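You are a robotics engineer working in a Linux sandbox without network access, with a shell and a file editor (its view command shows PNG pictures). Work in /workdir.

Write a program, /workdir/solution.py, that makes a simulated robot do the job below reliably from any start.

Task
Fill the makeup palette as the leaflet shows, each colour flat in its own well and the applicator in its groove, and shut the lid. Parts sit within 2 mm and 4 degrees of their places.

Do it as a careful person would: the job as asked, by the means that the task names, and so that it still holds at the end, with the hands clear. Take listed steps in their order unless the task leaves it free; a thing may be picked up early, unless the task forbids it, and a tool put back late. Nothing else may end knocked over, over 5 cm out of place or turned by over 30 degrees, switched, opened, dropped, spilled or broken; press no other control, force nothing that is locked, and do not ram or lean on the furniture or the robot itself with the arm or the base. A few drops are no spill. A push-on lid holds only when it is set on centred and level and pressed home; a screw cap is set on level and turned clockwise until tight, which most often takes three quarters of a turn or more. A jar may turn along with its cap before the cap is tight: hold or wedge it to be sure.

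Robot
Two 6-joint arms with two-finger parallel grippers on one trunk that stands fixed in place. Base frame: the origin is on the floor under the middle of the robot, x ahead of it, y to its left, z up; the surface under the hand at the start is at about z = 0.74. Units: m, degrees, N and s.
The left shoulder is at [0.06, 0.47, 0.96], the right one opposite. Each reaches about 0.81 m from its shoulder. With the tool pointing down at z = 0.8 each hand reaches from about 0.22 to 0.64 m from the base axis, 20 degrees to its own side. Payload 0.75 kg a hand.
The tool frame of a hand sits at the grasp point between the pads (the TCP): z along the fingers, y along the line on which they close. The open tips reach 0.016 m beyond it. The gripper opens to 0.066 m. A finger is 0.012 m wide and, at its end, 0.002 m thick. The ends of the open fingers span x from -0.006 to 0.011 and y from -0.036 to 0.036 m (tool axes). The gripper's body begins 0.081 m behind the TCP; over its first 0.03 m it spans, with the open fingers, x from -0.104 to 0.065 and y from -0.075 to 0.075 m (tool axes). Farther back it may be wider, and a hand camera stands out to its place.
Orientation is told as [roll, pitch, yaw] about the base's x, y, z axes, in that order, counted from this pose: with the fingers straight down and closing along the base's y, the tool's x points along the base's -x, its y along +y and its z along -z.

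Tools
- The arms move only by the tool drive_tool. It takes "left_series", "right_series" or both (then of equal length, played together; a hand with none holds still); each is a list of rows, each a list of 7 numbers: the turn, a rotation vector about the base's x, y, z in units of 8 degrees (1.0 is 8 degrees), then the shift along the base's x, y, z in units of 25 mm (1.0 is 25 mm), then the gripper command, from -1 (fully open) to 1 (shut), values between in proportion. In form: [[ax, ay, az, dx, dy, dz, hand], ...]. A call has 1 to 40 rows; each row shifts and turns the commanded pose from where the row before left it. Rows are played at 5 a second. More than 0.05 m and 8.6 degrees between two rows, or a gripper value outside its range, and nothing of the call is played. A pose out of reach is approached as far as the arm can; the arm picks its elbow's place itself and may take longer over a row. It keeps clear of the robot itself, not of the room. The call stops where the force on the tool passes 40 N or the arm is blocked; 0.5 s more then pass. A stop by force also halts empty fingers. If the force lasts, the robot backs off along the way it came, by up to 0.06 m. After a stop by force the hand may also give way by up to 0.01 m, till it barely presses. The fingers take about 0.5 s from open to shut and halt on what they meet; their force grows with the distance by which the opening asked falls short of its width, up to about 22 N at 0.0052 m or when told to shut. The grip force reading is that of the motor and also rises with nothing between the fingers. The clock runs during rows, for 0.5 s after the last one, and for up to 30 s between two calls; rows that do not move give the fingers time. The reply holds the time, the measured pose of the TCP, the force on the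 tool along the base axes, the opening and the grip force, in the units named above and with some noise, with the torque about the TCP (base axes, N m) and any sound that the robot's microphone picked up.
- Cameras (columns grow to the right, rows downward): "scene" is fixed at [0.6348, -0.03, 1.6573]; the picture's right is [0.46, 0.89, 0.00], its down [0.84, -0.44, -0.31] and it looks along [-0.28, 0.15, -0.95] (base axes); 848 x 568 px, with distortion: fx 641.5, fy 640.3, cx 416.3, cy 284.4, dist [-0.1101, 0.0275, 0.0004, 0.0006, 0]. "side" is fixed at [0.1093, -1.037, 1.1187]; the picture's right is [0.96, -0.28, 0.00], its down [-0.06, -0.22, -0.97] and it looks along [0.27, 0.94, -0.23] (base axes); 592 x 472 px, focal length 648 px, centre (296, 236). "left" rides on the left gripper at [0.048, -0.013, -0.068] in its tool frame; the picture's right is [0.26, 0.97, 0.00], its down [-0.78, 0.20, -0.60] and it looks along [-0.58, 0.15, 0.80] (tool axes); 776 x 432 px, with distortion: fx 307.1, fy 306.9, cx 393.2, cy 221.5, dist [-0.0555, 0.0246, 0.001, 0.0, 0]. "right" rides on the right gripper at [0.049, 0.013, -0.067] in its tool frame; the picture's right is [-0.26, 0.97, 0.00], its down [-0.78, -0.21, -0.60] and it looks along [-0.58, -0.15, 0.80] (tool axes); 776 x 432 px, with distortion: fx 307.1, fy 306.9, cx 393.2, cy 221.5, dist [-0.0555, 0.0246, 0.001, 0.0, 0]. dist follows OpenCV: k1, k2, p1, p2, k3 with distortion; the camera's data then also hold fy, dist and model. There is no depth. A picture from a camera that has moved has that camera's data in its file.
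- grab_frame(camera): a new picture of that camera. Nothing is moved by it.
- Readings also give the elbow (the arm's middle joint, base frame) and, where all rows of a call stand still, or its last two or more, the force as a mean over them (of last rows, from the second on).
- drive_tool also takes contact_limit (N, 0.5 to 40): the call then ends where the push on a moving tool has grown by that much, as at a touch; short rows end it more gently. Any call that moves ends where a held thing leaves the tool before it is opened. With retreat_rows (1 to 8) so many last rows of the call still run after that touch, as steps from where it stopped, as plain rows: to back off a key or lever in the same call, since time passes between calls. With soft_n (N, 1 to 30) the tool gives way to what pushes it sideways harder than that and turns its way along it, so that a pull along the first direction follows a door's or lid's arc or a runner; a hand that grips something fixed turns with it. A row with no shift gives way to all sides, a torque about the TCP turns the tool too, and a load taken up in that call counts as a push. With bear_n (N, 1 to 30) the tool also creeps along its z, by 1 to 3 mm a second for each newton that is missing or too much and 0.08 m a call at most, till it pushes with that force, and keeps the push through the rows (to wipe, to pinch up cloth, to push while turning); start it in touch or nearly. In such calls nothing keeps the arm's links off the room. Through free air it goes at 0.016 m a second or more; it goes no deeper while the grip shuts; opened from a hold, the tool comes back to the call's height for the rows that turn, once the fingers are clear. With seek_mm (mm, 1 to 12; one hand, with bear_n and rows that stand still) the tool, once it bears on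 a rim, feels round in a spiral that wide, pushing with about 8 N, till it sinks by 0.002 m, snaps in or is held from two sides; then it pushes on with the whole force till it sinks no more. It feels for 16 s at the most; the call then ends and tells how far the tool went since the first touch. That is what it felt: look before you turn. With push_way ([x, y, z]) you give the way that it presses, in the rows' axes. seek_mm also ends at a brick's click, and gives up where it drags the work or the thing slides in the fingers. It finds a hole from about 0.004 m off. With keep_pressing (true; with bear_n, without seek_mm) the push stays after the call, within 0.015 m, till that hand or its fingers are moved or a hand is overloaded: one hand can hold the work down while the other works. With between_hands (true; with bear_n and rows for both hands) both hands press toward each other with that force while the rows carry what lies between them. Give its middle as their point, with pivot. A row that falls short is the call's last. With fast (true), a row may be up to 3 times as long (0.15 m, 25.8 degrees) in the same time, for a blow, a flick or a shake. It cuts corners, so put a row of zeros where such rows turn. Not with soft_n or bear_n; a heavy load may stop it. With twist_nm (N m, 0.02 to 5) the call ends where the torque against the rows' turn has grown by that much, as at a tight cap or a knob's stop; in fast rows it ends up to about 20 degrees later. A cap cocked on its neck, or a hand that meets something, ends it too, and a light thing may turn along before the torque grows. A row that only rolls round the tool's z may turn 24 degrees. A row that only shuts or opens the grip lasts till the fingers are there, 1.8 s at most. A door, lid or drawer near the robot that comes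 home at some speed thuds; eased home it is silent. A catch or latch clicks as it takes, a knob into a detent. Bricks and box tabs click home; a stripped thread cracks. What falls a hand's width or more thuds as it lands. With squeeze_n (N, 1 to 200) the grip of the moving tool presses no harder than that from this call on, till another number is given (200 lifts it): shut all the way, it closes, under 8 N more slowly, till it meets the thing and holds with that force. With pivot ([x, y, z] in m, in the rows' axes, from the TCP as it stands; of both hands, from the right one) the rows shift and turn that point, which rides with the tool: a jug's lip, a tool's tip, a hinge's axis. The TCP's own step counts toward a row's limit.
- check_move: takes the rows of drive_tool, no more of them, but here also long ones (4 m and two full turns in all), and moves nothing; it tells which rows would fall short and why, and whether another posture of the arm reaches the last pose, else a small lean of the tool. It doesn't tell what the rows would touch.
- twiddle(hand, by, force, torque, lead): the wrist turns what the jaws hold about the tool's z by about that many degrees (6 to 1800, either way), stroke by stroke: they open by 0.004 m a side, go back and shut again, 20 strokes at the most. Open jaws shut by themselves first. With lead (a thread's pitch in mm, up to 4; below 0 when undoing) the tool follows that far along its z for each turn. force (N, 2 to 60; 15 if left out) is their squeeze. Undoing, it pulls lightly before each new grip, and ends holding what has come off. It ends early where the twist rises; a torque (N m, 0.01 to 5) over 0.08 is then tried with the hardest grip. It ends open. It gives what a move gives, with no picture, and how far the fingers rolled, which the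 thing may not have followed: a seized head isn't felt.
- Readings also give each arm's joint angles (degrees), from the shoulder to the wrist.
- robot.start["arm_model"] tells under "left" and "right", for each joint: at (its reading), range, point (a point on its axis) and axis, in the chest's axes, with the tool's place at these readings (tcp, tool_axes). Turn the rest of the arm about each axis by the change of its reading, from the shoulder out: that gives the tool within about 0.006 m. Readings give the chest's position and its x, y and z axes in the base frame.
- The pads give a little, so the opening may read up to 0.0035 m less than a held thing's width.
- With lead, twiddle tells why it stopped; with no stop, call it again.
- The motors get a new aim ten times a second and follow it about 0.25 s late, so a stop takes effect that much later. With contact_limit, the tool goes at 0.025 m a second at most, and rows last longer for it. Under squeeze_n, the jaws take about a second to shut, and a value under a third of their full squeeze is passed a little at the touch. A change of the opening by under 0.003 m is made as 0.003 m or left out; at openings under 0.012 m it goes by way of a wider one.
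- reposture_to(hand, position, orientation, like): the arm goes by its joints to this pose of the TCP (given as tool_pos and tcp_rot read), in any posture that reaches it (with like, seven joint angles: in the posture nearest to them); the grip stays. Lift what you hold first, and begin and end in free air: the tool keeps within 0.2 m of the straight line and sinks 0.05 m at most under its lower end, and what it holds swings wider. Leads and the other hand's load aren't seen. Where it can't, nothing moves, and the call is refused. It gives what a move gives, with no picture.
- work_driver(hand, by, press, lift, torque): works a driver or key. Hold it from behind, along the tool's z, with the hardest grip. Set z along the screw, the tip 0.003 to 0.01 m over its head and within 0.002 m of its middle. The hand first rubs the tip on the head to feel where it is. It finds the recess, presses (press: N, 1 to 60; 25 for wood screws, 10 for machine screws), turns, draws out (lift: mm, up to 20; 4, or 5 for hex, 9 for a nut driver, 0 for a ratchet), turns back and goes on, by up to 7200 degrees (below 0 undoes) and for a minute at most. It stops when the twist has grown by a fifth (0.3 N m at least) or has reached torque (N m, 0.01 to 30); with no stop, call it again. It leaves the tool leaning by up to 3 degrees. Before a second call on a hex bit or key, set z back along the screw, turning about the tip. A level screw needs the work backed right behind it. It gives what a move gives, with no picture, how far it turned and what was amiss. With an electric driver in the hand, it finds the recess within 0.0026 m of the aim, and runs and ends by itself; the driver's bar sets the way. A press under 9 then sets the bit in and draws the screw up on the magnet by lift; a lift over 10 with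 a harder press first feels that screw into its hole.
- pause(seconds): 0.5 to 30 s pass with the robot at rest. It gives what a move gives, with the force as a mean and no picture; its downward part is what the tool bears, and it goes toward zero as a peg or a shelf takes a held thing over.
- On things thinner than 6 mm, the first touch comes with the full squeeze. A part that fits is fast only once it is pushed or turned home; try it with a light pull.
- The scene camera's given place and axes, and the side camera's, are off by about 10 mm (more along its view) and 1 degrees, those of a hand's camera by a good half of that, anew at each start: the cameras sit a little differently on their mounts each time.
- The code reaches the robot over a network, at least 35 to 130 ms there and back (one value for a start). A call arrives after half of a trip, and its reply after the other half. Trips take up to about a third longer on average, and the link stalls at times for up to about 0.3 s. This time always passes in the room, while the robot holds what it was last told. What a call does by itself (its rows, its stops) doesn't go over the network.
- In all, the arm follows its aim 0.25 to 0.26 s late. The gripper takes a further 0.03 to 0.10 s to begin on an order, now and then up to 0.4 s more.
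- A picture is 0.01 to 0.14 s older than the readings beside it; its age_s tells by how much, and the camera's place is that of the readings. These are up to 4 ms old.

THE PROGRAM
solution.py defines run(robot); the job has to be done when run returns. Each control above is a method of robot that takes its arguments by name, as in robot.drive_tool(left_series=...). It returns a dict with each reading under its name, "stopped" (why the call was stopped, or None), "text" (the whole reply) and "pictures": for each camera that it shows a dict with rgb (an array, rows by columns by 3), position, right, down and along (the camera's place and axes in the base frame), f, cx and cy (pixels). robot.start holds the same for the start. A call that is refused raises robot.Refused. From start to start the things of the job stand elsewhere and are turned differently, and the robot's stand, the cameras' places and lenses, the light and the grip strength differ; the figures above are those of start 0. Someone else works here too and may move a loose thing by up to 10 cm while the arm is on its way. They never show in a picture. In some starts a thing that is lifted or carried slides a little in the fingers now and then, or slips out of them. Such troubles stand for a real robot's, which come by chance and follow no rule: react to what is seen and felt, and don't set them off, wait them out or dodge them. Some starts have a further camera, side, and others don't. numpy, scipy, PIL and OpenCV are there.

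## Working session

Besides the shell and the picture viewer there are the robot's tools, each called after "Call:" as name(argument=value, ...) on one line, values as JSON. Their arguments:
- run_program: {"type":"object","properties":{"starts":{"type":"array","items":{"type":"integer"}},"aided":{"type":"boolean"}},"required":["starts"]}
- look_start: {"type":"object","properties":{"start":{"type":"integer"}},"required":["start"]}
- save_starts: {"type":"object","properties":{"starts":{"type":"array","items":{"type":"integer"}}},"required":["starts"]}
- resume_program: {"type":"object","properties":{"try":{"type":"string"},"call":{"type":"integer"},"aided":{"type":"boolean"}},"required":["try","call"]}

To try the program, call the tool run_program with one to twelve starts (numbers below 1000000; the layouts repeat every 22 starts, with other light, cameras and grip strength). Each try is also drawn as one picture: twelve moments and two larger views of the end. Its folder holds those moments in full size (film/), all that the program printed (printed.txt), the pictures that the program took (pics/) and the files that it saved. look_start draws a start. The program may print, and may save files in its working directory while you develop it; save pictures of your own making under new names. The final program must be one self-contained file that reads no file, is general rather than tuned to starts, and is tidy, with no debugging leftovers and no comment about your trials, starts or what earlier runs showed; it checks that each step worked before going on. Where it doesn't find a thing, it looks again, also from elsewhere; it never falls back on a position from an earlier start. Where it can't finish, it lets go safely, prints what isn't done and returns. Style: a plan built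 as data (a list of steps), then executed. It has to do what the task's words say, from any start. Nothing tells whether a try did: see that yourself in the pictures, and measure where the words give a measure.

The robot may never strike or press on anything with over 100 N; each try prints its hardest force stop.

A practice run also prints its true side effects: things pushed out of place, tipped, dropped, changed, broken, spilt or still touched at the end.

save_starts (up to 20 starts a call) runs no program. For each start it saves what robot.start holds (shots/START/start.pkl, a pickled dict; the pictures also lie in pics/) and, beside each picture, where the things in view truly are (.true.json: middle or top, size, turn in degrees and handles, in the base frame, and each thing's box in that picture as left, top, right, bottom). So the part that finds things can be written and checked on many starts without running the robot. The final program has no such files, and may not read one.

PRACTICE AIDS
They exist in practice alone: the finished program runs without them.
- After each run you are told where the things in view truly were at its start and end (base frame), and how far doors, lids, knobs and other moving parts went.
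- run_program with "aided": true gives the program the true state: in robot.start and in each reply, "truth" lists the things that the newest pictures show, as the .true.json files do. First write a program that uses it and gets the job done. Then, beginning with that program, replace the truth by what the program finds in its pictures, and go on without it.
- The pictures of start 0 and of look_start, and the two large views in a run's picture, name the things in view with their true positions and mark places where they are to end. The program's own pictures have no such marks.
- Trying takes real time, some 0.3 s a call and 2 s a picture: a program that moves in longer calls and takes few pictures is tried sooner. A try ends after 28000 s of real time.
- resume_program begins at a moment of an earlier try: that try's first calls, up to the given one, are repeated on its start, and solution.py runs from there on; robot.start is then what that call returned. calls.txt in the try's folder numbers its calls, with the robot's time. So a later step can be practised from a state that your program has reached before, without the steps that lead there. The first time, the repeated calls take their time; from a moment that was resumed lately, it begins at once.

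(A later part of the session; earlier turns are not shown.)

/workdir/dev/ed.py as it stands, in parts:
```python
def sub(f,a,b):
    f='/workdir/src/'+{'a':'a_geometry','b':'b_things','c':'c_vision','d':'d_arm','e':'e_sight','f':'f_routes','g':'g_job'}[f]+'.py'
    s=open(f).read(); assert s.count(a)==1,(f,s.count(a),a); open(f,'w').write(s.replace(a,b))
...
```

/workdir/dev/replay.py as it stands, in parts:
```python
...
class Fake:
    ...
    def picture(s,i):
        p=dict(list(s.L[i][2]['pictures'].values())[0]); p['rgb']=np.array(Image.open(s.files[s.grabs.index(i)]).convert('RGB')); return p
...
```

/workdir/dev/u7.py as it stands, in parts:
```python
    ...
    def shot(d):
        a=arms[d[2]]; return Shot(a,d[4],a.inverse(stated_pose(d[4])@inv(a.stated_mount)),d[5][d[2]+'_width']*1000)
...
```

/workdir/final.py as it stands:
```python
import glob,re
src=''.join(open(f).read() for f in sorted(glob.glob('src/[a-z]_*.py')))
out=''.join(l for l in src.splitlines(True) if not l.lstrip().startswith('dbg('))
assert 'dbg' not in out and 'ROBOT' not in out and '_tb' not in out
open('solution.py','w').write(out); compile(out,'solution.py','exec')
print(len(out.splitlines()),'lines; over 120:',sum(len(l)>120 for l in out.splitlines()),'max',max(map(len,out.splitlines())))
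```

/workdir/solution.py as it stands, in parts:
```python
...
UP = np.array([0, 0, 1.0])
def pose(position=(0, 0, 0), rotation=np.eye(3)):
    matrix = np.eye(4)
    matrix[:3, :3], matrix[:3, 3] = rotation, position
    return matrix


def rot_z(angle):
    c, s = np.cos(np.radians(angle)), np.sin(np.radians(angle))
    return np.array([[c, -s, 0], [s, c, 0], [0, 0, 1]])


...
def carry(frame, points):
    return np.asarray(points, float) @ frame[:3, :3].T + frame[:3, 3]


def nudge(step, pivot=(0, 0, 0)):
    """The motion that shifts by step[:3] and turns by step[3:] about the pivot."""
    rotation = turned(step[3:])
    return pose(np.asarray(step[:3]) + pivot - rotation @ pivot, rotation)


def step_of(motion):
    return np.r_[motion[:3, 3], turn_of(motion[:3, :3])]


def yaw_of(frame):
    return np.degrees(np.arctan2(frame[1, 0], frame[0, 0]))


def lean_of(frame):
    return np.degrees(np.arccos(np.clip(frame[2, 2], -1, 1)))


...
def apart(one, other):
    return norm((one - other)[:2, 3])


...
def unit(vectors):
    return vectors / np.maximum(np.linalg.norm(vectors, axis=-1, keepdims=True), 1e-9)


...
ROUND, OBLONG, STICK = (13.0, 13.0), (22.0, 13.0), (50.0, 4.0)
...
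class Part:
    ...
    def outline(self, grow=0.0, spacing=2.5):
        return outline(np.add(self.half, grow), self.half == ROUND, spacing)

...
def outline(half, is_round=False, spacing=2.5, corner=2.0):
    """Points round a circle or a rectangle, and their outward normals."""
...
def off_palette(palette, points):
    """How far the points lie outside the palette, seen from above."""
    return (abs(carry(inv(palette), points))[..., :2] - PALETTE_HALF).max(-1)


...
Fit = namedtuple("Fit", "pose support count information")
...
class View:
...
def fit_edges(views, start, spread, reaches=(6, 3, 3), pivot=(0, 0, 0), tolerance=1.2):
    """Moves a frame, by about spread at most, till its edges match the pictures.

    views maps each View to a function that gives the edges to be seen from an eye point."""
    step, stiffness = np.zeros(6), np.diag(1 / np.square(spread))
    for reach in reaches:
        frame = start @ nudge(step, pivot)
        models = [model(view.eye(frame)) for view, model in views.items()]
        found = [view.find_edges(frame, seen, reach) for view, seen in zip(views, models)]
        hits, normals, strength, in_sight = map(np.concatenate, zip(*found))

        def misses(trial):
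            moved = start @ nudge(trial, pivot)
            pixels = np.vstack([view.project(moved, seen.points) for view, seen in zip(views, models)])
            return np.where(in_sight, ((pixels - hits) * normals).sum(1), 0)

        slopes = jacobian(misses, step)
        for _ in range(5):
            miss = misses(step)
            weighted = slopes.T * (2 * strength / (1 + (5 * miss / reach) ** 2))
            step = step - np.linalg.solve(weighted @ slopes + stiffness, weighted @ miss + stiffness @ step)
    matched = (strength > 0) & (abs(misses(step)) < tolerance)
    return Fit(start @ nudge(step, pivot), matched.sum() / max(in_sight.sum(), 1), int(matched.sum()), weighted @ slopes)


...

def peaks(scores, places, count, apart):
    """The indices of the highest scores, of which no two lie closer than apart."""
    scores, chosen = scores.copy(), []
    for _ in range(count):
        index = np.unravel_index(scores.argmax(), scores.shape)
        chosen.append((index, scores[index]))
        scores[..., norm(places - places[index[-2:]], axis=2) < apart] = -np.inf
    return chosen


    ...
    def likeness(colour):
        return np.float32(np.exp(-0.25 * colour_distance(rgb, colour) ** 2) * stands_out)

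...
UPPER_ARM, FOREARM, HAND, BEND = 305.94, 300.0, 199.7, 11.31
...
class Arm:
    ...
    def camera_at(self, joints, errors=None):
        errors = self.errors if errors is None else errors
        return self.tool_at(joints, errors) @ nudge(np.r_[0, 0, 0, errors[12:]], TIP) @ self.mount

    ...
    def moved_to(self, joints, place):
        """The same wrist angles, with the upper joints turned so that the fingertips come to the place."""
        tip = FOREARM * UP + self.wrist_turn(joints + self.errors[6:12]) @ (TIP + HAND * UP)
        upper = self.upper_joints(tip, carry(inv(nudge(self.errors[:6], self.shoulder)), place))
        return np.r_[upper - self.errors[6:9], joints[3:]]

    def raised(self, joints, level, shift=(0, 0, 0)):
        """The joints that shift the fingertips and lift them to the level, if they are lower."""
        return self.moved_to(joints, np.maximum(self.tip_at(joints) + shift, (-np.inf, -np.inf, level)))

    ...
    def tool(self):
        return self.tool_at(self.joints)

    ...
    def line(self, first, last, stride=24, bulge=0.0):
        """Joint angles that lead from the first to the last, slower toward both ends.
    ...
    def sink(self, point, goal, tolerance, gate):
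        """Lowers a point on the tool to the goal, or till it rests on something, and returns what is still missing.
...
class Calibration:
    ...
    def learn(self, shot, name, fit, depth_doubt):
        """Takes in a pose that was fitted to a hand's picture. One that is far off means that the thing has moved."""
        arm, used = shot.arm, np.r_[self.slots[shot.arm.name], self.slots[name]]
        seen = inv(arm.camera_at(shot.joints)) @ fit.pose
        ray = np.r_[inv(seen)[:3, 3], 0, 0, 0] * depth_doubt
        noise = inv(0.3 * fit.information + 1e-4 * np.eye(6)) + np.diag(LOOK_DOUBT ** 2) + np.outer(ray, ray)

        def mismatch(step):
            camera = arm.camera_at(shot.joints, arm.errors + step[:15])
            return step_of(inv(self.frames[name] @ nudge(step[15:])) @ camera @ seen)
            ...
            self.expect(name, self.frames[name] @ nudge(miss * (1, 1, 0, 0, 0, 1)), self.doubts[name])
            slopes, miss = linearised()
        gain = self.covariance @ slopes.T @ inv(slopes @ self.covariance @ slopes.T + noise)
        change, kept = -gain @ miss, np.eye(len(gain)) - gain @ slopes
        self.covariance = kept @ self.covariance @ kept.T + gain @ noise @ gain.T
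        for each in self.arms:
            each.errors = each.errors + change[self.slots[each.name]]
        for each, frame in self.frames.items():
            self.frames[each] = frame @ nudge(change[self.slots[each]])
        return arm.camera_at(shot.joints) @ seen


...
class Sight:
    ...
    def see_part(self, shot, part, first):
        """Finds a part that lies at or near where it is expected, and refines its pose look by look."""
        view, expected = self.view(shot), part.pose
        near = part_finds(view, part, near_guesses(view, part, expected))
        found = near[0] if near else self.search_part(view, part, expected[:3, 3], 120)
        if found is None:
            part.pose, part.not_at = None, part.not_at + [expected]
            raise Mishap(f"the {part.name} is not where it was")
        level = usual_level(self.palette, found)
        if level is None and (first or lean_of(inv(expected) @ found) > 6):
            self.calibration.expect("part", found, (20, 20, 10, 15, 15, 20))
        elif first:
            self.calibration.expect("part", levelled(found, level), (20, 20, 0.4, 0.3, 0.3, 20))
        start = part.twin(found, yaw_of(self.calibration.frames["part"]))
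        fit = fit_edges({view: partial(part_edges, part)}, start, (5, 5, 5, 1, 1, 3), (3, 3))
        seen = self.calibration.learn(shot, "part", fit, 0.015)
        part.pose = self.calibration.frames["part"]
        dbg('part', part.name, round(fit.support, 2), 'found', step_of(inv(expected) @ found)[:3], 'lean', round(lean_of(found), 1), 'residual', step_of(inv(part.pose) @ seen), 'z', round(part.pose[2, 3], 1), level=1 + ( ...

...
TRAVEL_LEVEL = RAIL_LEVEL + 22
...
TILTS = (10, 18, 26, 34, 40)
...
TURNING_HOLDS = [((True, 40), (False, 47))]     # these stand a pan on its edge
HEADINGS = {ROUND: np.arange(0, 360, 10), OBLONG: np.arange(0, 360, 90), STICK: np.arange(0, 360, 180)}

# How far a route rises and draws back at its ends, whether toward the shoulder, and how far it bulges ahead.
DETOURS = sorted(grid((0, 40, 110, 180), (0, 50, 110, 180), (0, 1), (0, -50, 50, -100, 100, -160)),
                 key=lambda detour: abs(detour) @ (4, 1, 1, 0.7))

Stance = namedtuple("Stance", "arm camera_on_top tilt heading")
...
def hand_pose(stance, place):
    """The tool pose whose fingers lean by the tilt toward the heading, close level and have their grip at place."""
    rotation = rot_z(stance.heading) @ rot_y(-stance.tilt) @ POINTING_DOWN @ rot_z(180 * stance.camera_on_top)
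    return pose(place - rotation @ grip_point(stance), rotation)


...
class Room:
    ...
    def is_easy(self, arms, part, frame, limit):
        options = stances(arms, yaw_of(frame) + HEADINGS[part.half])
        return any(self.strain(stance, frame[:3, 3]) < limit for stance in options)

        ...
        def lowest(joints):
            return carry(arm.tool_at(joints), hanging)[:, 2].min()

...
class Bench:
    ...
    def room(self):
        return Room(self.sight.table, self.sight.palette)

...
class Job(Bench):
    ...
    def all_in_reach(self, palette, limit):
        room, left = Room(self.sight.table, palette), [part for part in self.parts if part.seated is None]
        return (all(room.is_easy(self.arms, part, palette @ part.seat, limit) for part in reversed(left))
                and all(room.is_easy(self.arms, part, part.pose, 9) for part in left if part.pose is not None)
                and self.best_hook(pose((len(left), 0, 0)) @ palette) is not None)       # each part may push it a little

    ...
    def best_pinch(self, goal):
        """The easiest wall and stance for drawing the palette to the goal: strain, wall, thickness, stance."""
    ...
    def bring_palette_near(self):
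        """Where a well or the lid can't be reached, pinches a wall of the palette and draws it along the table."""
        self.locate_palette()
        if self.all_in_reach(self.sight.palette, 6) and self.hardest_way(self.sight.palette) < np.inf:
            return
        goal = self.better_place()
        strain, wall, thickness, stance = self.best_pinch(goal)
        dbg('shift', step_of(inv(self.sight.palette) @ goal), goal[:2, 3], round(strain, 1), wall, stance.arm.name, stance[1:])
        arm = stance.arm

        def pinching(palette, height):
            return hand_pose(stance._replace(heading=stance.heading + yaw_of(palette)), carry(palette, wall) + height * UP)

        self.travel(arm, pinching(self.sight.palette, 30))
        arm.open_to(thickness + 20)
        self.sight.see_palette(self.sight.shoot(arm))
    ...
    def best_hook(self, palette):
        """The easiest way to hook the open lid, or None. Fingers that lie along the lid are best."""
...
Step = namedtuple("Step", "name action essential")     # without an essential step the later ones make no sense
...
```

```bash
cd /workdir; sed -n 301,640p src/g_job.py
```

```text
        return best

    def lies_as(self, part, planned, stance, shift):
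        """Whether the part is near enough to the planned pose for the grasp that was chosen."""
        was_flat, is_flat = (usual_level(self.sight.palette, frame) is not None for frame in (planned, part.pose))
        steeper = part.slope_across(part.pose, stance.heading) - part.slope_across(planned, stance.heading)
        return apart(part.pose, planned) < shift and is_flat >= was_flat and steeper < 6

    def approach(self, part, choose_grasp):
        """Brings a hand over the part and returns the grasp that suits where it is seen from there."""
        for _ in range(3):
            planned, grasp = part.pose, choose_grasp(part)
            stance = grasp.take
            dbg('grasp', part.name, stance.arm.name, np.round(stance[1:]), np.round(grasp.give[1:]), round(grasp.strain, 1), grasp.target[:3, 3])
            part.tried.append(grasp)
            self.travel(stance.arm, hand_pose(stance, planned[:3, 3] + 30 * UP))
            stance.arm.open_to(part.width_across(planned, stance.heading) + 16)
            self.sight.see_part(self.sight.shoot(stance.arm), part, first=True)
            turn = yaw_of(inv(planned) @ part.twin(part.pose, yaw_of(planned)))
            if self.lies_as(part, planned, stance, 12) and abs(turn) < 10:
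                return grasp._replace(take=stance._replace(heading=stance.heading + turn))
            part.tried.pop()
        raise Mishap(f"the {part.name} doesn't stay in one place")

    def take(self, part, stance):
        """Grips the part by its upper half, or as low as it gets on the palette, and lifts it."""
        arm, point, before = stance.arm, grip_point(stance), part.pose
        arm.go_straight(hand_pose(stance, before[:3, 3] + 8 * UP), 8)
        self.sight.see_part(self.sight.shoot(arm), part, first=False)
        if not self.lies_as(part, before, stance, 8):
            raise Mishap(f"the {part.name} doesn't lie as it seemed to")
        top, width = part.pose[:3, 3], part.width_across(part.pose, stance.heading)
        goal = top - GRIP_DEPTH * UP
        if off_palette(self.sight.palette, top) < 0:
            goal[2] = TABLE + PALETTE_HEIGHT + TIP_OVERHANG
        arm.open_to(width + 9)
        part.missed.append(stance.heading)
        for last in (False, False, True):
            missing = arm.sink(point, goal, 1.4, top[2] - goal[2] - 1)
            if last or (abs(missing[2]) < 1.3 and norm(missing[:2]) < 2.2):
                break
            dbg('again', missing)
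            arm.go_straight(hand_pose(stance, top + 6 * UP), 8)
        arm.relax()
        if arm.height_of(point) > max(goal[2] + 1.9, top[2] - 1.2):
            raise Mishap(f"the fingers don't get round the {part.name}")
        arm.open_to(0)
        dbg('grip', missing, 'now', goal - carry(arm.tool, point), 'width', round(arm.width, 1))
        quarter = 0 if part.half == ROUND else 90 * round(wrap(yaw_of(part.pose) - stance.heading) / 90)
        held = inv(arm.tool) @ pose(top, rot_z(stance.heading + quarter))
        held[1, 3] = 0
        self.load, part.pose, part.not_at = Load(part, stance, held, part.pose), None, []
        self.check_grip()
        part.missed = []
        arm.rise_to(TRAVEL_LEVEL)
        self.check_grip()

    def check_grip(self):
        part, stance, held, _ = self.load
        if not -4.5 < stance.arm.width - 2 * part.half[int(abs(held[1, 1]) > 0.7)] < 1.5:
            raise Mishap(f"the {part.name} is not squarely between the fingers")

    def poised(self, stance, target, height):
        """The tool pose, as near to the stance as can be, that holds the load level at this height over the target."""
        frame = self.load.part.twin(target, yaw_of(hand_pose(stance, UP) @ self.load.held))
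        return pose(height * UP) @ frame @ inv(self.load.held)

    def release(self, arm):
        self.load = None
        arm.open_to(arm.width + 7)
        arm.rise_to(TRAVEL_LEVEL)

    def set_down(self, stance, target):
        """Lays the load on the table or back on its rails."""
        arm, part, held = stance.arm, self.load.part, self.load.held
        self.travel(arm, self.poised(stance, target, TRAVEL_LEVEL - 5 - carry(target, part.hull())[:, 2].min()))
        self.check_grip()
        arm.go_straight(self.poised(stance, target, 14), 7)
        arm.sink(held[:3, 3], target[:3, 3] + UP, 2.0, 2)
        arm.press(held[:3, 3], target[2, 3] - 1)
        arm.relax()
        dbg('set down', carry(arm.tool, held[:3, 3]) - target[:3, 3])
        self.release(arm)
        part.pose = target

    def look_at_load(self):
        """Looks where the load sits in the fingers and where the palette lies."""
        self.check_grip()
        part, stance, held, _ = self.load
        shot = self.sight.shoot(stance.arm)
        self.load = self.load._replace(held=self.sight.see_held(shot, part, held))
        self.sight.see_palette(shot, [carry(self.load.held, part.hull(1))])

    def insert(self, part, stance):
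        """Lowers the load into its well and lets go only once it has entered."""
        arm = stance.arm
        self.travel(arm, self.poised(stance, self.sight.palette @ part.seat, WELL_DEPTH + 22))
        self.look_at_load()
        for _ in range(4):
            arm.go_straight(self.poised(stance, self.sight.palette @ part.seat, WELL_DEPTH + 6), 6)
            self.look_at_load()
            base, brim = carry(self.load.held, -PART_HEIGHT * UP), (self.sight.palette @ part.well)[:3, 3]
            depth = arm.height_of(grip_point(stance)) - TIP_OVERHANG - arm.height_of(base)
            arm.sink(base, brim - rot_z(stance.heading) @ (0.3, 0, 0.8), 0.8, 1.6)      # the tips creep ahead as they press
            arm.press(base, brim[2] - min(depth, WELL_DEPTH))
            dbg('pressed: free', round(depth, 1), 'at', carry(arm.tool, base) - brim)
            dbg('truth', part)
            if brim[2] - arm.height_of(base) < WELL_DEPTH - 0.7:
                arm.rock(base)
                self.sight.calibration.loosen("palette", (1, 1, 0, 0, 0, 0.6))
            arm.relax()
            dbg('at release:', carry(arm.tool, base) - brim)
            dbg('truth', part)
            entered = brim - carry(arm.tool, base)
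            if entered[2] > (CHAMFER + np.clip(depth, 1.5, 3.4)) / 2 and norm(entered[:2]) < 3.5:
                return self.release(arm)
        raise Mishap(f"the {part.name} doesn't go into its well")

    def examine(self, part, stance=None):
        """Looks at the well from two places and tells whether the part lies flat in it."""
        seat = self.sight.palette @ part.seat
        over, sights = seat[:3, 3] + 30 * UP, carry(seat, part.outline(2)[0])
        if stance is None:
            stance = self.hover(stances(self.arms, ALL_ROUND, (18, 34)), [over], sights)
        stance.arm.open_to(50)
        views = [self.sight.palette_view(self.sight.shoot(stance.arm), part)]
        asides = np.array([(-45, 0, 10), (-30, 35, 10), (-30, -35, 10), (35, 0, 25), (0, 0, 55)])
        self.hover([stance], over + asides @ rot_z(stance.heading).T, sights)
        views.append(self.sight.palette_view(self.sight.shoot(stance.arm), part))
        lie, flat = lie_of(part, views)
        dbg('truth', part)
        if flat:
            part.seated, part.pose = lie, None
        else:
            part.pose = None if lie is None else self.sight.palette @ lie
        return part.seated is not None

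    def inspect(self):
        """Looks over the filled palette, and more closely at any part that doesn't show in its well."""
        self.locate_palette()
        view = self.survey()
        fit = self.sight.best_palette(view, [self.sight.palette], (10, 10, 1, 0.2, 0.2, 5), (6, 4, 3, 2), 0.7)
        for part in self.parts:
            if part.seated is not None and not (fit and has_colour(view, part, fit.pose @ part.seated, PALETTE_COLOUR)):
                dbg('doubtful', part.name)
                part.seated, part.pose = None, self.sight.palette @ part.seat
        for part in self.parts:
            self.fill(part)

    # ---- a pan that has fallen on its face

    def turning_grasp(self, back):
        """The grasp that stands the pan on its edge at a bare spot, or failing that, one that lays it there."""
        room, spots = self.room, self.bare_spots(back, self.sight.palette)
        for holds, rise in ((TURNING_HOLDS, 9), (LEVEL_HOLDS, 0)):
            grasps = (room.best_grasp(self.arms, back, back.pose, pose(rise * UP) @ spot, holds) for spot in spots)
            best = min(grasps, key=lambda grasp: grasp.strain)
            if best.strain < np.inf:
                return best
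        raise Mishap(f"no hand reaches the {back.name}")

    def turn_over(self, back):
        """Stands an overturned pan on its edge and tips it onto its back; tells whether there was one."""
        back.pose = self.find(back)
        if back.pose is None:
            back.not_at = []
            return False
        for _ in range(3):
            grasp = self.approach(back, self.turning_grasp)
            self.take(back, grasp.take)
            lying = hand_pose(grasp.give, grasp.target[:3, 3]) @ self.load.held
            lying[2, 3] += TABLE - carry(lying, back.hull())[:, 2].min()
            self.set_down(grasp.give, lying)
            if lean_of(lying) > 45:
                self.topple(grasp.give.arm, back)
                return True
        raise Mishap(f"there is no room to turn the {back.name}")

    def topple(self, arm, back):
        """Pushes a standing pan over, toward its back, with the shut fingertips."""
        hull, way = carry(back.pose, back.hull()), unit(back.pose[:3, 2] * (1, 1, 0))
        touch = np.r_[hull.mean(0)[:2], hull[:, 2].max() - 7]
        arm.rise_to(touch[2] + 30)
        stance = self.hover(stances([arm], ALL_ROUND), [touch - 22 * way + 30 * UP], hull)
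        arm.open_to(0)
        for reach in (-22, 12):
            arm.go_straight(hand_pose(stance, touch + reach * way), 6)
        arm.rise_to(TRAVEL_LEVEL)

    # ---- the lid

    def best_hook(self, palette):
        """The easiest way to hook the open lid, or None. Fingers that lie along the lid are best."""
        room, lid_room, hooks = Room(self.sight.table, None, SHUT_FINGERS), Room(None, palette), []
        for stance in stances(self.arms, ALL_ROUND, range(10, 81, 10)):
            crossing = hand_pose(stance, UP)[:3, 2] @ lid_frame(palette, LID_OPEN)[:3, 2]
            hooks += [Hook((crossing / 0.45) ** 2 + (along / 70) ** 2 + (stance.tilt / 70) ** 2 + depth / 40,
                           stance, along, depth) for along, depth in HOOK_PLACES]
        best, least = None, np.inf
        for hook in sorted(hooks, key=lambda hook: hook.strain):
            if hook.strain >= least:
                break
            way, strain = hook_way(palette, hook, (LID_OPEN, 80, LID_FALLS)), hook.strain
            for place in way:
                strain += room.tightness(hook.stance, place) / 3 if strain < least else 0
            if strain < least and lid_room.gaps(hand_pose(hook.stance, way[2]))[3] > 8:
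                best, least = hook, strain
        dbg('hook', round(least, 1), best and (best.stance.arm.name, best.stance[1:], best[2:]))
        return best

    def shut_lid(self):
        """Tips the lid with the shut fingertips till it sinks by itself; the catch clicks as it takes."""
        self.locate_palette()
        hook = self.best_hook(self.sight.palette)
        if hook is None:
            raise Mishap("no hand reaches behind the lid")
        arm, way = hook.stance.arm, hook_way(self.sight.palette, hook, np.arange(LID_OPEN, LID_FALLS, -3))
        clear, ready, behind, *arc = (hand_pose(hook.stance, place) for place in way)
        arm.open_to(0)
        self.travel(arm, clear)
        arm.go_straight(ready, 6)
        dbg('ready', step_of(inv(ready) @ arm.tool))
        arm.go_straight(behind, 6)
        dbg('behind', step_of(inv(behind) @ arm.tool))
        arm.clicked = False
        arm.follow(list(map(arm.joints_for, arc)))
        arm.play(arm.rest(15))
        dbg('lid', arm.clicked, ROBOT.truth.get('palette lid', {}).get('now'))
        if not arm.clicked:
            self.press_lid()
        self.lid_is_shut = True

    def press_lid(self):
        """Presses on a front corner of the lid, which tells by its height whether it is down."""
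        self.survey()
        corners = carry(self.sight.palette, [(75, -56, 30), (-75, -56, 30)])
        stance = self.hover(stances(self.arms, ALL_ROUND), corners, corners)
        arm, point = stance.arm, grip_point(stance)
        arm.open_to(0)
        arm.clicked = False
        arm.sink(point, np.r_[carry(arm.tool, point)[:2], TABLE + PALETTE_HEIGHT + 2], 4, 0)
        arm.press(point, TABLE + PALETTE_HEIGHT)
        arm.relax()
        height = arm.height_of(point) - TABLE - PALETTE_HEIGHT
        arm.rise_to(TRAVEL_LEVEL)
        dbg('lid height', height, arm.clicked)
        if not arm.clicked and not 6 < height < 11:
            raise Mishap("the lid is not shut")

    # ---- after a mishap, and at the end

    def let_go(self):
        """Puts back what is still held, or failing that lowers it where it is, and lifts the hands off the work."""
        if self.load is not None:
            part, stance, held, source = self.load
            try:
                self.check_grip()
                stance.arm.rise_to(TRAVEL_LEVEL)
                self.set_down(stance, source)
            except Mishap:
                if stance.arm.width > part.half[1]:
                    place = carry(stance.arm.tool, held[:3, 3])
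                    stance.arm.sink(held[:3, 3], np.r_[place[:2], TABLE + PART_HEIGHT], 10, 0)
                self.release(stance.arm)
        for arm in self.arms:
            if arm not in self.parked:
                if arm.grip == 1:
                    arm.open_to(arm.width + 6)
                arm.rise_to(TRAVEL_LEVEL)

    def clear_hands(self):
        self.let_go()
        self.park(*self.arms)


def hook_way(palette, hook, angles):
    """The fingertips' places: far from and near to the open lid's edge, behind it, and on it at each angle."""
    _, stance, along, depth = hook
    fingers, way = hand_pose(stance, UP)[:3, 2], []
    for angle in angles:
        lid = lid_frame(palette, angle)
        x, y, z = fingers @ lid[:3, :3]
        overlap = min(depth / max(y, 0.01), (PALETTE_HALF[0] + along * np.sign(x)) / max(abs(x), 0.01))
        way.append(carry(lid, (along, depth - LID_LENGTH, 4 + (max(z, 0) + 0.3) * overlap)))
        if len(way) == 1:
            behind = way[0] + 10 * lid[:3, 2]
            way = [behind - (overlap + 28) * fingers, behind - (overlap + 8) * fingers, behind, way[0]]
    return way


# ---------------------------------------------------------------- the plan

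Step = namedtuple("Step", "name action essential")     # without an essential step the later ones make no sense
TRIES = 8


def make_plan(job):
    *pans, applicator = (Step(f"put the {part.name} in its place", partial(job.fill, part), False) for part in job.parts)
    return [
        Step("find the palette and the parts", job.survey, True),
        *(Step(f"calibrate the {arm.name} arm", partial(job.calibrate, arm), True) for arm in reversed(job.arms)),
        Step("set the scene camera right", partial(job.survey, register=True), True),
        Step("bring the wells and the lid within reach", job.bring_palette_near, False),
        *pans,
        Step("keep the lid within reach", job.bring_palette_near, False),
        applicator,
        Step("check that every part lies in its place", job.inspect, True),
        Step("shut the lid", job.shut_lid, True),
    ]


def carry_out(job, step):
    """Tries a step till it works, setting things straight in between, and tells whether it did."""
    for attempt in range(TRIES):
        try:
            job.let_go()
            if attempt:
                job.locate_palette()
            step.action()
            return True
        except Exception as trouble:
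            dbg('MISHAP', repr(trouble) if isinstance(trouble, Mishap) else _tb.format_exc())
            print(f"{step.name}: {trouble}")
    return False


def run(robot):
    job = Job(robot)
    for step in make_plan(job):
        if not carry_out(job, step) and step.essential:
            break
    carry_out(job, Step("clear the hands", job.clear_hands, True))
    not_done = [f"the {part.name} is not in its place" for part in job.parts if part.seated is None]
    not_done += ["the lid is not shut"] * (not job.lid_is_shut) + ["the hands are not clear"] * (len(job.parked) < 2)
    print("Not done: " + "; ".join(not_done) if not_done else "The palette is filled and shut.")
```

```bash
cd /workdir; cp -r src tmp/src_027; python3 final.py; awk 'length>120 {print FILENAME": "FNR": "length": "$0}' solution.py; cat dev/ed.py
cat > dev/unused.py <<'E'
import ast,collections
src=open('solution.py').read(); t=ast.parse(src)
loads=collections.Counter(n.id for n in ast.walk(t) if isinstance(n,ast.Name) and isinstance(n.ctx,ast.Load))
attrs=collections.Counter(n.attr for n in ast.walk(t) if isinstance(n,ast.Attribute) and isinstance(n.ctx,ast.Load))
for n in t.body:
    if isinstance(n,(ast.Import,ast.ImportFrom)):
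        for a in n.names:
            if not loads[a.asname or a.name]: print('import',a.name)
    elif isinstance(n,ast.Assign):
        for x in ast.walk(n):
            if isinstance(x,ast.Name) and isinstance(x.ctx,ast.Store) and not loads[x.id]: print('const',x.id)
    elif isinstance(n,(ast.FunctionDef,ast.ClassDef)) and not loads[n.name]: print('def',n.name)
    if isinstance(n,ast.ClassDef):
        for m in n.body:
            if isinstance(m,ast.FunctionDef) and not attrs[m.name] and not m.name.startswith('__'): print('method',m.name)
for f in ast.walk(t):
    if isinstance(f,ast.FunctionDef):
        st={n.id for n in ast.walk(f) if isinstance(n,ast.Name) and isinstance(n.ctx,ast.Store)}|{a.arg for a in f.args.args}
        ld={n.id for n in ast.walk(f) if isinstance(n,ast.Name) and isinstance(n.ctx,ast.Load)}
        for v in st-ld-{'_','self'}: print('local',f.name,v)
for a in {n.attr for n in ast.walk(t) if isinstance(n,ast.Attribute) and isinstance(n.ctx,ast.Store)}:
    if not attrs[a]: print('attr',a)
E
python3 dev/unused.py
```

```text
1776 lines; over 120: 22 max 132
solution.py: 189: 124:     return level if abs(level - frame[2, 3]) < 4 and lean_of(frame) < 4 and off_palette(palette, frame[:3, 3]) > 0 else None
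solution.py: 325: 121:     return Fit(start @ nudge(step, pivot), matched.sum() / max(in_sight.sum(), 1), int(matched.sum()), weighted @ slopes)
solution.py: 398: 121:     """The two white tips and the black handle, without joints and shaded undersides. Sunk, the handle has no outline."""
solution.py: 464: 122:     body = np.maximum(likeness(part.colour), likeness(np.minimum(1.25 * part.colour, 255)))      # as it is, or washed out
solution.py: 610: 127:         elbow = np.arccos((span ** 2 - UPPER_ARM ** 2 - lower ** 2) / (2 * UPPER_ARM * lower)) - np.arctan2(point[0], point[2])
solution.py: 652: 122:         """The joints at the moment of a picture. On average, the camera's stated place has to agree with the readings."""
solution.py: 708: 122:         return [self.moved_to(first + share * (last - first), start + share * way + (bulge * np.sin(np.pi * share), 0, 0))
solution.py: 772: 126:         It passes the height gate over the goal only while it is within tolerance sideways, and then lets itself be guided."""
solution.py: 898: 121:             self.colours[camera].append((red if red < 245 else max(red, 1.24 * green), green, blue))      # if washed out
solution.py: 937: 124:         """Fits the palette at or near its place. A close view may mistake one well for the next, so it looks no farther."""
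solution.py: 1018: 127:     best = max(fits, key=lambda fit: fit.count * (fit.pose[2, 3] > part.seat[2, 3] - 2))      # deeper lies only the empty well
solution.py: 1019: 132:     if best.support < 0.55 or best.pose[2, 3] < part.seat[2, 3] - 2 or not any(has_colour(view, part, best.pose) for view in views):
solution.py: 1033: 122: LEVEL_HOLDS = [(hold, hold) for hold in product((True, False), TILTS)]      # the camera's side and the tilt, at both ends
solution.py: 1086: 128:         """The room from the hand to the table's things, the trunk, the leaflet and the lid, and from the fingers to the lid."""
solution.py: 1127: 121:             backs = [(arm.shoulder - tool[:3, 3] if homeward else -tool[:3, 2]) * (1, 1, 0) for tool in (arm.tool, goal)]
solution.py: 1130: 124:             across = [arm.raised(joints, 0, max(floor - lowest(joints), 0) * UP) for joints in arm.line(*vias, bulge=bulge)]
solution.py: 1311: 121:                 and self.best_hook(pose((len(left), 0, 0)) @ palette) is not None)       # each part may push it a little
solution.py: 1362: 123:             return hand_pose(stance._replace(heading=stance.heading + yaw_of(palette)), carry(palette, wall) + height * UP)
solution.py: 1415: 121:             part.pose, part.not_at = self.sight.palette @ part.seat, []     # the next try begins with a look at its well
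solution.py: 1427: 125:         for count, remoteness in ((3, lambda place: place[0] + 3 * abs(place[1])), (12, lambda place: norm(place - middle))):
solution.py: 1557: 124:             arm.sink(base, brim - rot_z(stance.heading) @ (0.3, 0, 0.8), 0.8, 1.6)      # the tips creep ahead as they press
solution.py: 1740: 121:     *pans, applicator = (Step(f"put the {part.name} in its place", partial(job.fill, part), False) for part in job.parts)
def sub(f,a,b):
    f='/workdir/src/'+{'a':'a_geometry','b':'b_things','c':'c_vision','d':'d_arm','e':'e_sight','f':'f_routes','g':'g_job'}[f]+'.py'
    s=open(f).read(); assert s.count(a)==1,(f,s.count(a),a); open(f,'w').write(s.replace(a,b))
def between(f,a,b,new):
    f='/workdir/src/'+{'a':'a_geometry','b':'b_things','c':'c_vision','d':'d_arm','e':'e_sight','f':'f_routes','g':'g_job'}[f]+'.py'
    s=open(f).read(); assert s.count(a)==1,(f,s.count(a),a); i=s.index(a); j=len(s) if b is None else s.index(b,i+1); open(f,'w').write(s[:i]+new+s[j:])
def run
local finger_edges _eye
local see_part seen
local bring_palette_near strain
```

```bash
cd /workdir; cat > tmp/tidy1.py <<'E'
exec(open('dev/ed.py').read())
sub('b',"""    return level if abs(level - frame[2, 3]) < 4 and lean_of(frame) < 4 and off_palette(palette, frame[:3, 3]) > 0 else None
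""","""    lies_flat = abs(level - frame[2, 3]) < 4 and lean_of(frame) < 4
    return level if lies_flat and off_palette(palette, frame[:3, 3]) > 0 else None
""")
sub('c',"""    matched = (strength > 0) & (abs(misses(step)) < tolerance)
    return Fit(start @ nudge(step, pivot), matched.sum() / max(in_sight.sum(), 1), int(matched.sum()), weighted @ slopes)
""","""    matched = int(np.sum((strength > 0) & (abs(misses(step)) < tolerance)))
    return Fit(start @ nudge(step, pivot), matched / max(in_sight.sum(), 1), matched, weighted @ slopes)
""")
sub('c','''"""The two white tips and the black handle, without joints and shaded undersides. Sunk, the handle has no outline."""''',
 '''"""The white tips and the black handle, without joints and shaded undersides. Sunk, the handle has no outline."""''')
sub('c',"""    body = np.maximum(likeness(part.colour), likeness(np.minimum(1.25 * part.colour, 255)))      # as it is, or washed out
""","""    washed_out = np.minimum(1.25 * part.colour, 255)
    body = np.maximum(likeness(part.colour), likeness(washed_out))
""")
sub('c',"""def peaks(scores, places, count, apart):
    \"\"\"The indices of the highest scores, of which no two lie closer than apart.\"\"\"""","""def peaks(scores, places, count, spacing):
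    \"\"\"The indices of the highest scores, of which no two lie closer than the spacing.\"\"\"""")
sub('c',"axis=2) < apart] = -np.inf","axis=2) < spacing] = -np.inf")
sub('d',"""        elbow = np.arccos((span ** 2 - UPPER_ARM ** 2 - lower ** 2) / (2 * UPPER_ARM * lower)) - np.arctan2(point[0], point[2])
        return np.degrees([self.side * base, shoulder, elbow]) + (0, -BEND, BEND)
""","""        elbow = np.arccos((span ** 2 - UPPER_ARM ** 2 - lower ** 2) / (2 * UPPER_ARM * lower))
        return np.degrees([self.side * base, shoulder, elbow - np.arctan2(point[0], point[2])]) + (0, -BEND, BEND)
""")
sub('d','''"""The joints at the moment of a picture. On average, the camera's stated place has to agree with the readings."""''',
 '''"""The joints at the moment of a picture. On average, the camera's stated place agrees with the readings."""''')
sub('d',"""        return [self.moved_to(first + share * (last - first), start + share * way + (bulge * np.sin(np.pi * share), 0, 0))
                for share in shares]
""","""        places = start + np.outer(shares, way) + np.outer(np.sin(np.pi * shares), (bulge, 0, 0))
        return [self.moved_to(first + share * (last - first), place) for share, place in zip(shares, places)]
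""")
sub('d',"It passes the height gate over the goal only while it is within tolerance sideways, and then lets itself be guided.",
 "It passes the height gate over the goal only while within tolerance sideways, then lets itself be guided.")
sub('e',"""            self.colours[camera].append((red if red < 245 else max(red, 1.24 * green), green, blue))      # if washed out
""","""            red = red if red < 245 else max(red, 1.24 * green)      # a washed-out red is judged by the green
            self.colours[camera].append((red, green, blue))
""")
sub('e','''"""Fits the palette at or near its place. A close view may mistake one well for the next, so it looks no farther."""''',
 '''"""Fits the palette near its place. A close view may mistake one well for the next, so it looks no farther."""''')
sub('e',"""    best = max(fits, key=lambda fit: fit.count * (fit.pose[2, 3] > part.seat[2, 3] - 2))      # deeper lies only the empty well
""","""    floor = part.seat[2, 3] - 2      # deeper lies only the empty well
    best = max(fits, key=lambda fit: fit.count * (fit.pose[2, 3] > floor))
""")
sub('e',"best.pose[2, 3] < part.seat[2, 3] - 2 or not any","best.pose[2, 3] < floor or not any")
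sub('e',"""            self.frames[each] = frame @ nudge(change[self.slots[each]])
        return arm.camera_at(shot.joints) @ seen
""","""            self.frames[each] = frame @ nudge(change[self.slots[each]])
        return arm.camera_at(shot.joints) @ seen
""")
sub('e','''"""Takes in a pose that was fitted to a hand's picture. One that is far off means that the thing has moved."""''',
 '''"""Takes in a pose that was fitted to a hand's picture, and returns it as the corrected camera sees it.

        One that is far off means that the thing has moved."""''')
sub('e',"""        seen = self.calibration.learn(shot, "part", fit, 0.015)
""","""        self.calibration.learn(shot, "part", fit, 0.015)
""")
sub('e',"'residual', step_of(inv(part.pose) @ seen), ","")
sub('f',"""LEVEL_HOLDS = [(hold, hold) for hold in product((True, False), TILTS)]      # the camera's side and the tilt, at both ends
TURNING_HOLDS = [((True, 40), (False, 47))]     # these stand a pan on its edge
HEADINGS = {ROUND: np.arange(0, 360, 10), OBLONG: np.arange(0, 360, 90), STICK: np.arange(0, 360, 180)}
""","""HEADINGS = {ROUND: np.arange(0, 360, 10), OBLONG: np.arange(0, 360, 90), STICK: np.arange(0, 360, 180)}

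# The camera's side and the tilt in taking and in giving: these keep a part level, or stand a pan on its edge.
LEVEL_HOLDS = [(hold, hold) for hold in product((True, False), TILTS)]
TURNING_HOLDS = [((True, 40), (False, 47))]
""")
sub('f','''"""The room from the hand to the table's things, the trunk, the leaflet and the lid, and from the fingers to the lid."""''',
 '''"""The hand's room to the table's things, the trunk, the leaflet and the lid, and the fingers' to the lid."""''')
sub('f',"""            backs = [(arm.shoulder - tool[:3, 3] if homeward else -tool[:3, 2]) * (1, 1, 0) for tool in (arm.tool, goal)]
            vias = [arm.raised(end, TRAVEL_LEVEL + rise, retreat * unit(back)) for end, back in zip(ends, backs)]
            floor = min(map(lowest, vias))
            across = [arm.raised(joints, 0, max(floor - lowest(joints), 0) * UP) for joints in arm.line(*vias, bulge=bulge)]
""","""            backs = [arm.shoulder - tool[:3, 3] if homeward else -tool[:3, 2] for tool in (arm.tool, goal)]
            vias = [arm.raised(end, TRAVEL_LEVEL + rise, retreat * unit(back * (1, 1, 0)))
                    for end, back in zip(ends, backs)]
            floor, direct = min(map(lowest, vias)), arm.line(*vias, bulge=bulge)
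            across = [arm.raised(joints, 0, max(floor - lowest(joints), 0) * UP) for joints in direct]
""")
sub('g',"""        return (all(room.is_easy(self.arms, part, palette @ part.seat, limit) for part in reversed(left))
""","""        pushed = pose((len(left), 0, 0)) @ palette      # each part may push it a little
        return (all(room.is_easy(self.arms, part, palette @ part.seat, limit) for part in reversed(left))
""")
sub('g',"self.best_hook(pose((len(left), 0, 0)) @ palette) is not None)       # each part may push it a little","self.best_hook(pushed) is not None)")
sub('g',"strain, wall, thickness, stance = self.best_pinch(goal)","_, wall, thickness, stance = self.best_pinch(goal)")
sub('g',"goal[:2, 3], round(strain, 1), wall,","goal[:2, 3], wall,")
sub('g',"""            return hand_pose(stance._replace(heading=stance.heading + yaw_of(palette)), carry(palette, wall) + height * UP)
""","""            aligned = stance._replace(heading=stance.heading + yaw_of(palette))
            return hand_pose(aligned, carry(palette, wall) + height * UP)
""")
sub('g',"# the next try begins with a look at its well","# the next try first looks at its well")
sub('g',"""        for count, remoteness in ((3, lambda place: place[0] + 3 * abs(place[1])), (12, lambda place: norm(place - middle))):
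""","""        for count, remoteness in ((3, lambda at: at[0] + 3 * abs(at[1])), (12, lambda at: norm(at - middle))):
""")
sub('g',"""            arm.sink(base, brim - rot_z(stance.heading) @ (0.3, 0, 0.8), 0.8, 1.6)      # the tips creep ahead as they press
""","""            aim = brim - rot_z(stance.heading) @ (0.3, 0, 0.8)      # the tips creep ahead as they press
            arm.sink(base, aim, 0.8, 1.6)
""")
sub('g',"""    *pans, applicator = (Step(f"put the {part.name} in its place", partial(job.fill, part), False) for part in job.parts)
""","""    *pans, applicator = (Step(f"put in the {part.name}", partial(job.fill, part), False) for part in job.parts)
""")
E
python3 tmp/tidy1.py && python3 final.py && awk 'length>120 {print FILENAME": "FNR": "length": "$0}' solution.py; python3 dev/unused.py; grep -n "truth\|dbg\|trial\|debug" solution.py
```

```text
1788 lines; over 120: 0 max 120
def run
local finger_edges _eye
315:        def misses(trial):
316:            moved = start @ nudge(trial, pivot)
```

```bash
cd /workdir; sed -i 's/def misses(trial):/def misses(guess):/; s/moved = start @ nudge(trial, pivot)/moved = start @ nudge(guess, pivot)/' src/c_vision.py; python3 final.py; cp solution.py tmp/final_028.py; md5sum solution.py
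```

```text
1788 lines; over 120: 0 max 120
dfe7d8ad9a35088fa16569a9cc751cc0  solution.py
```

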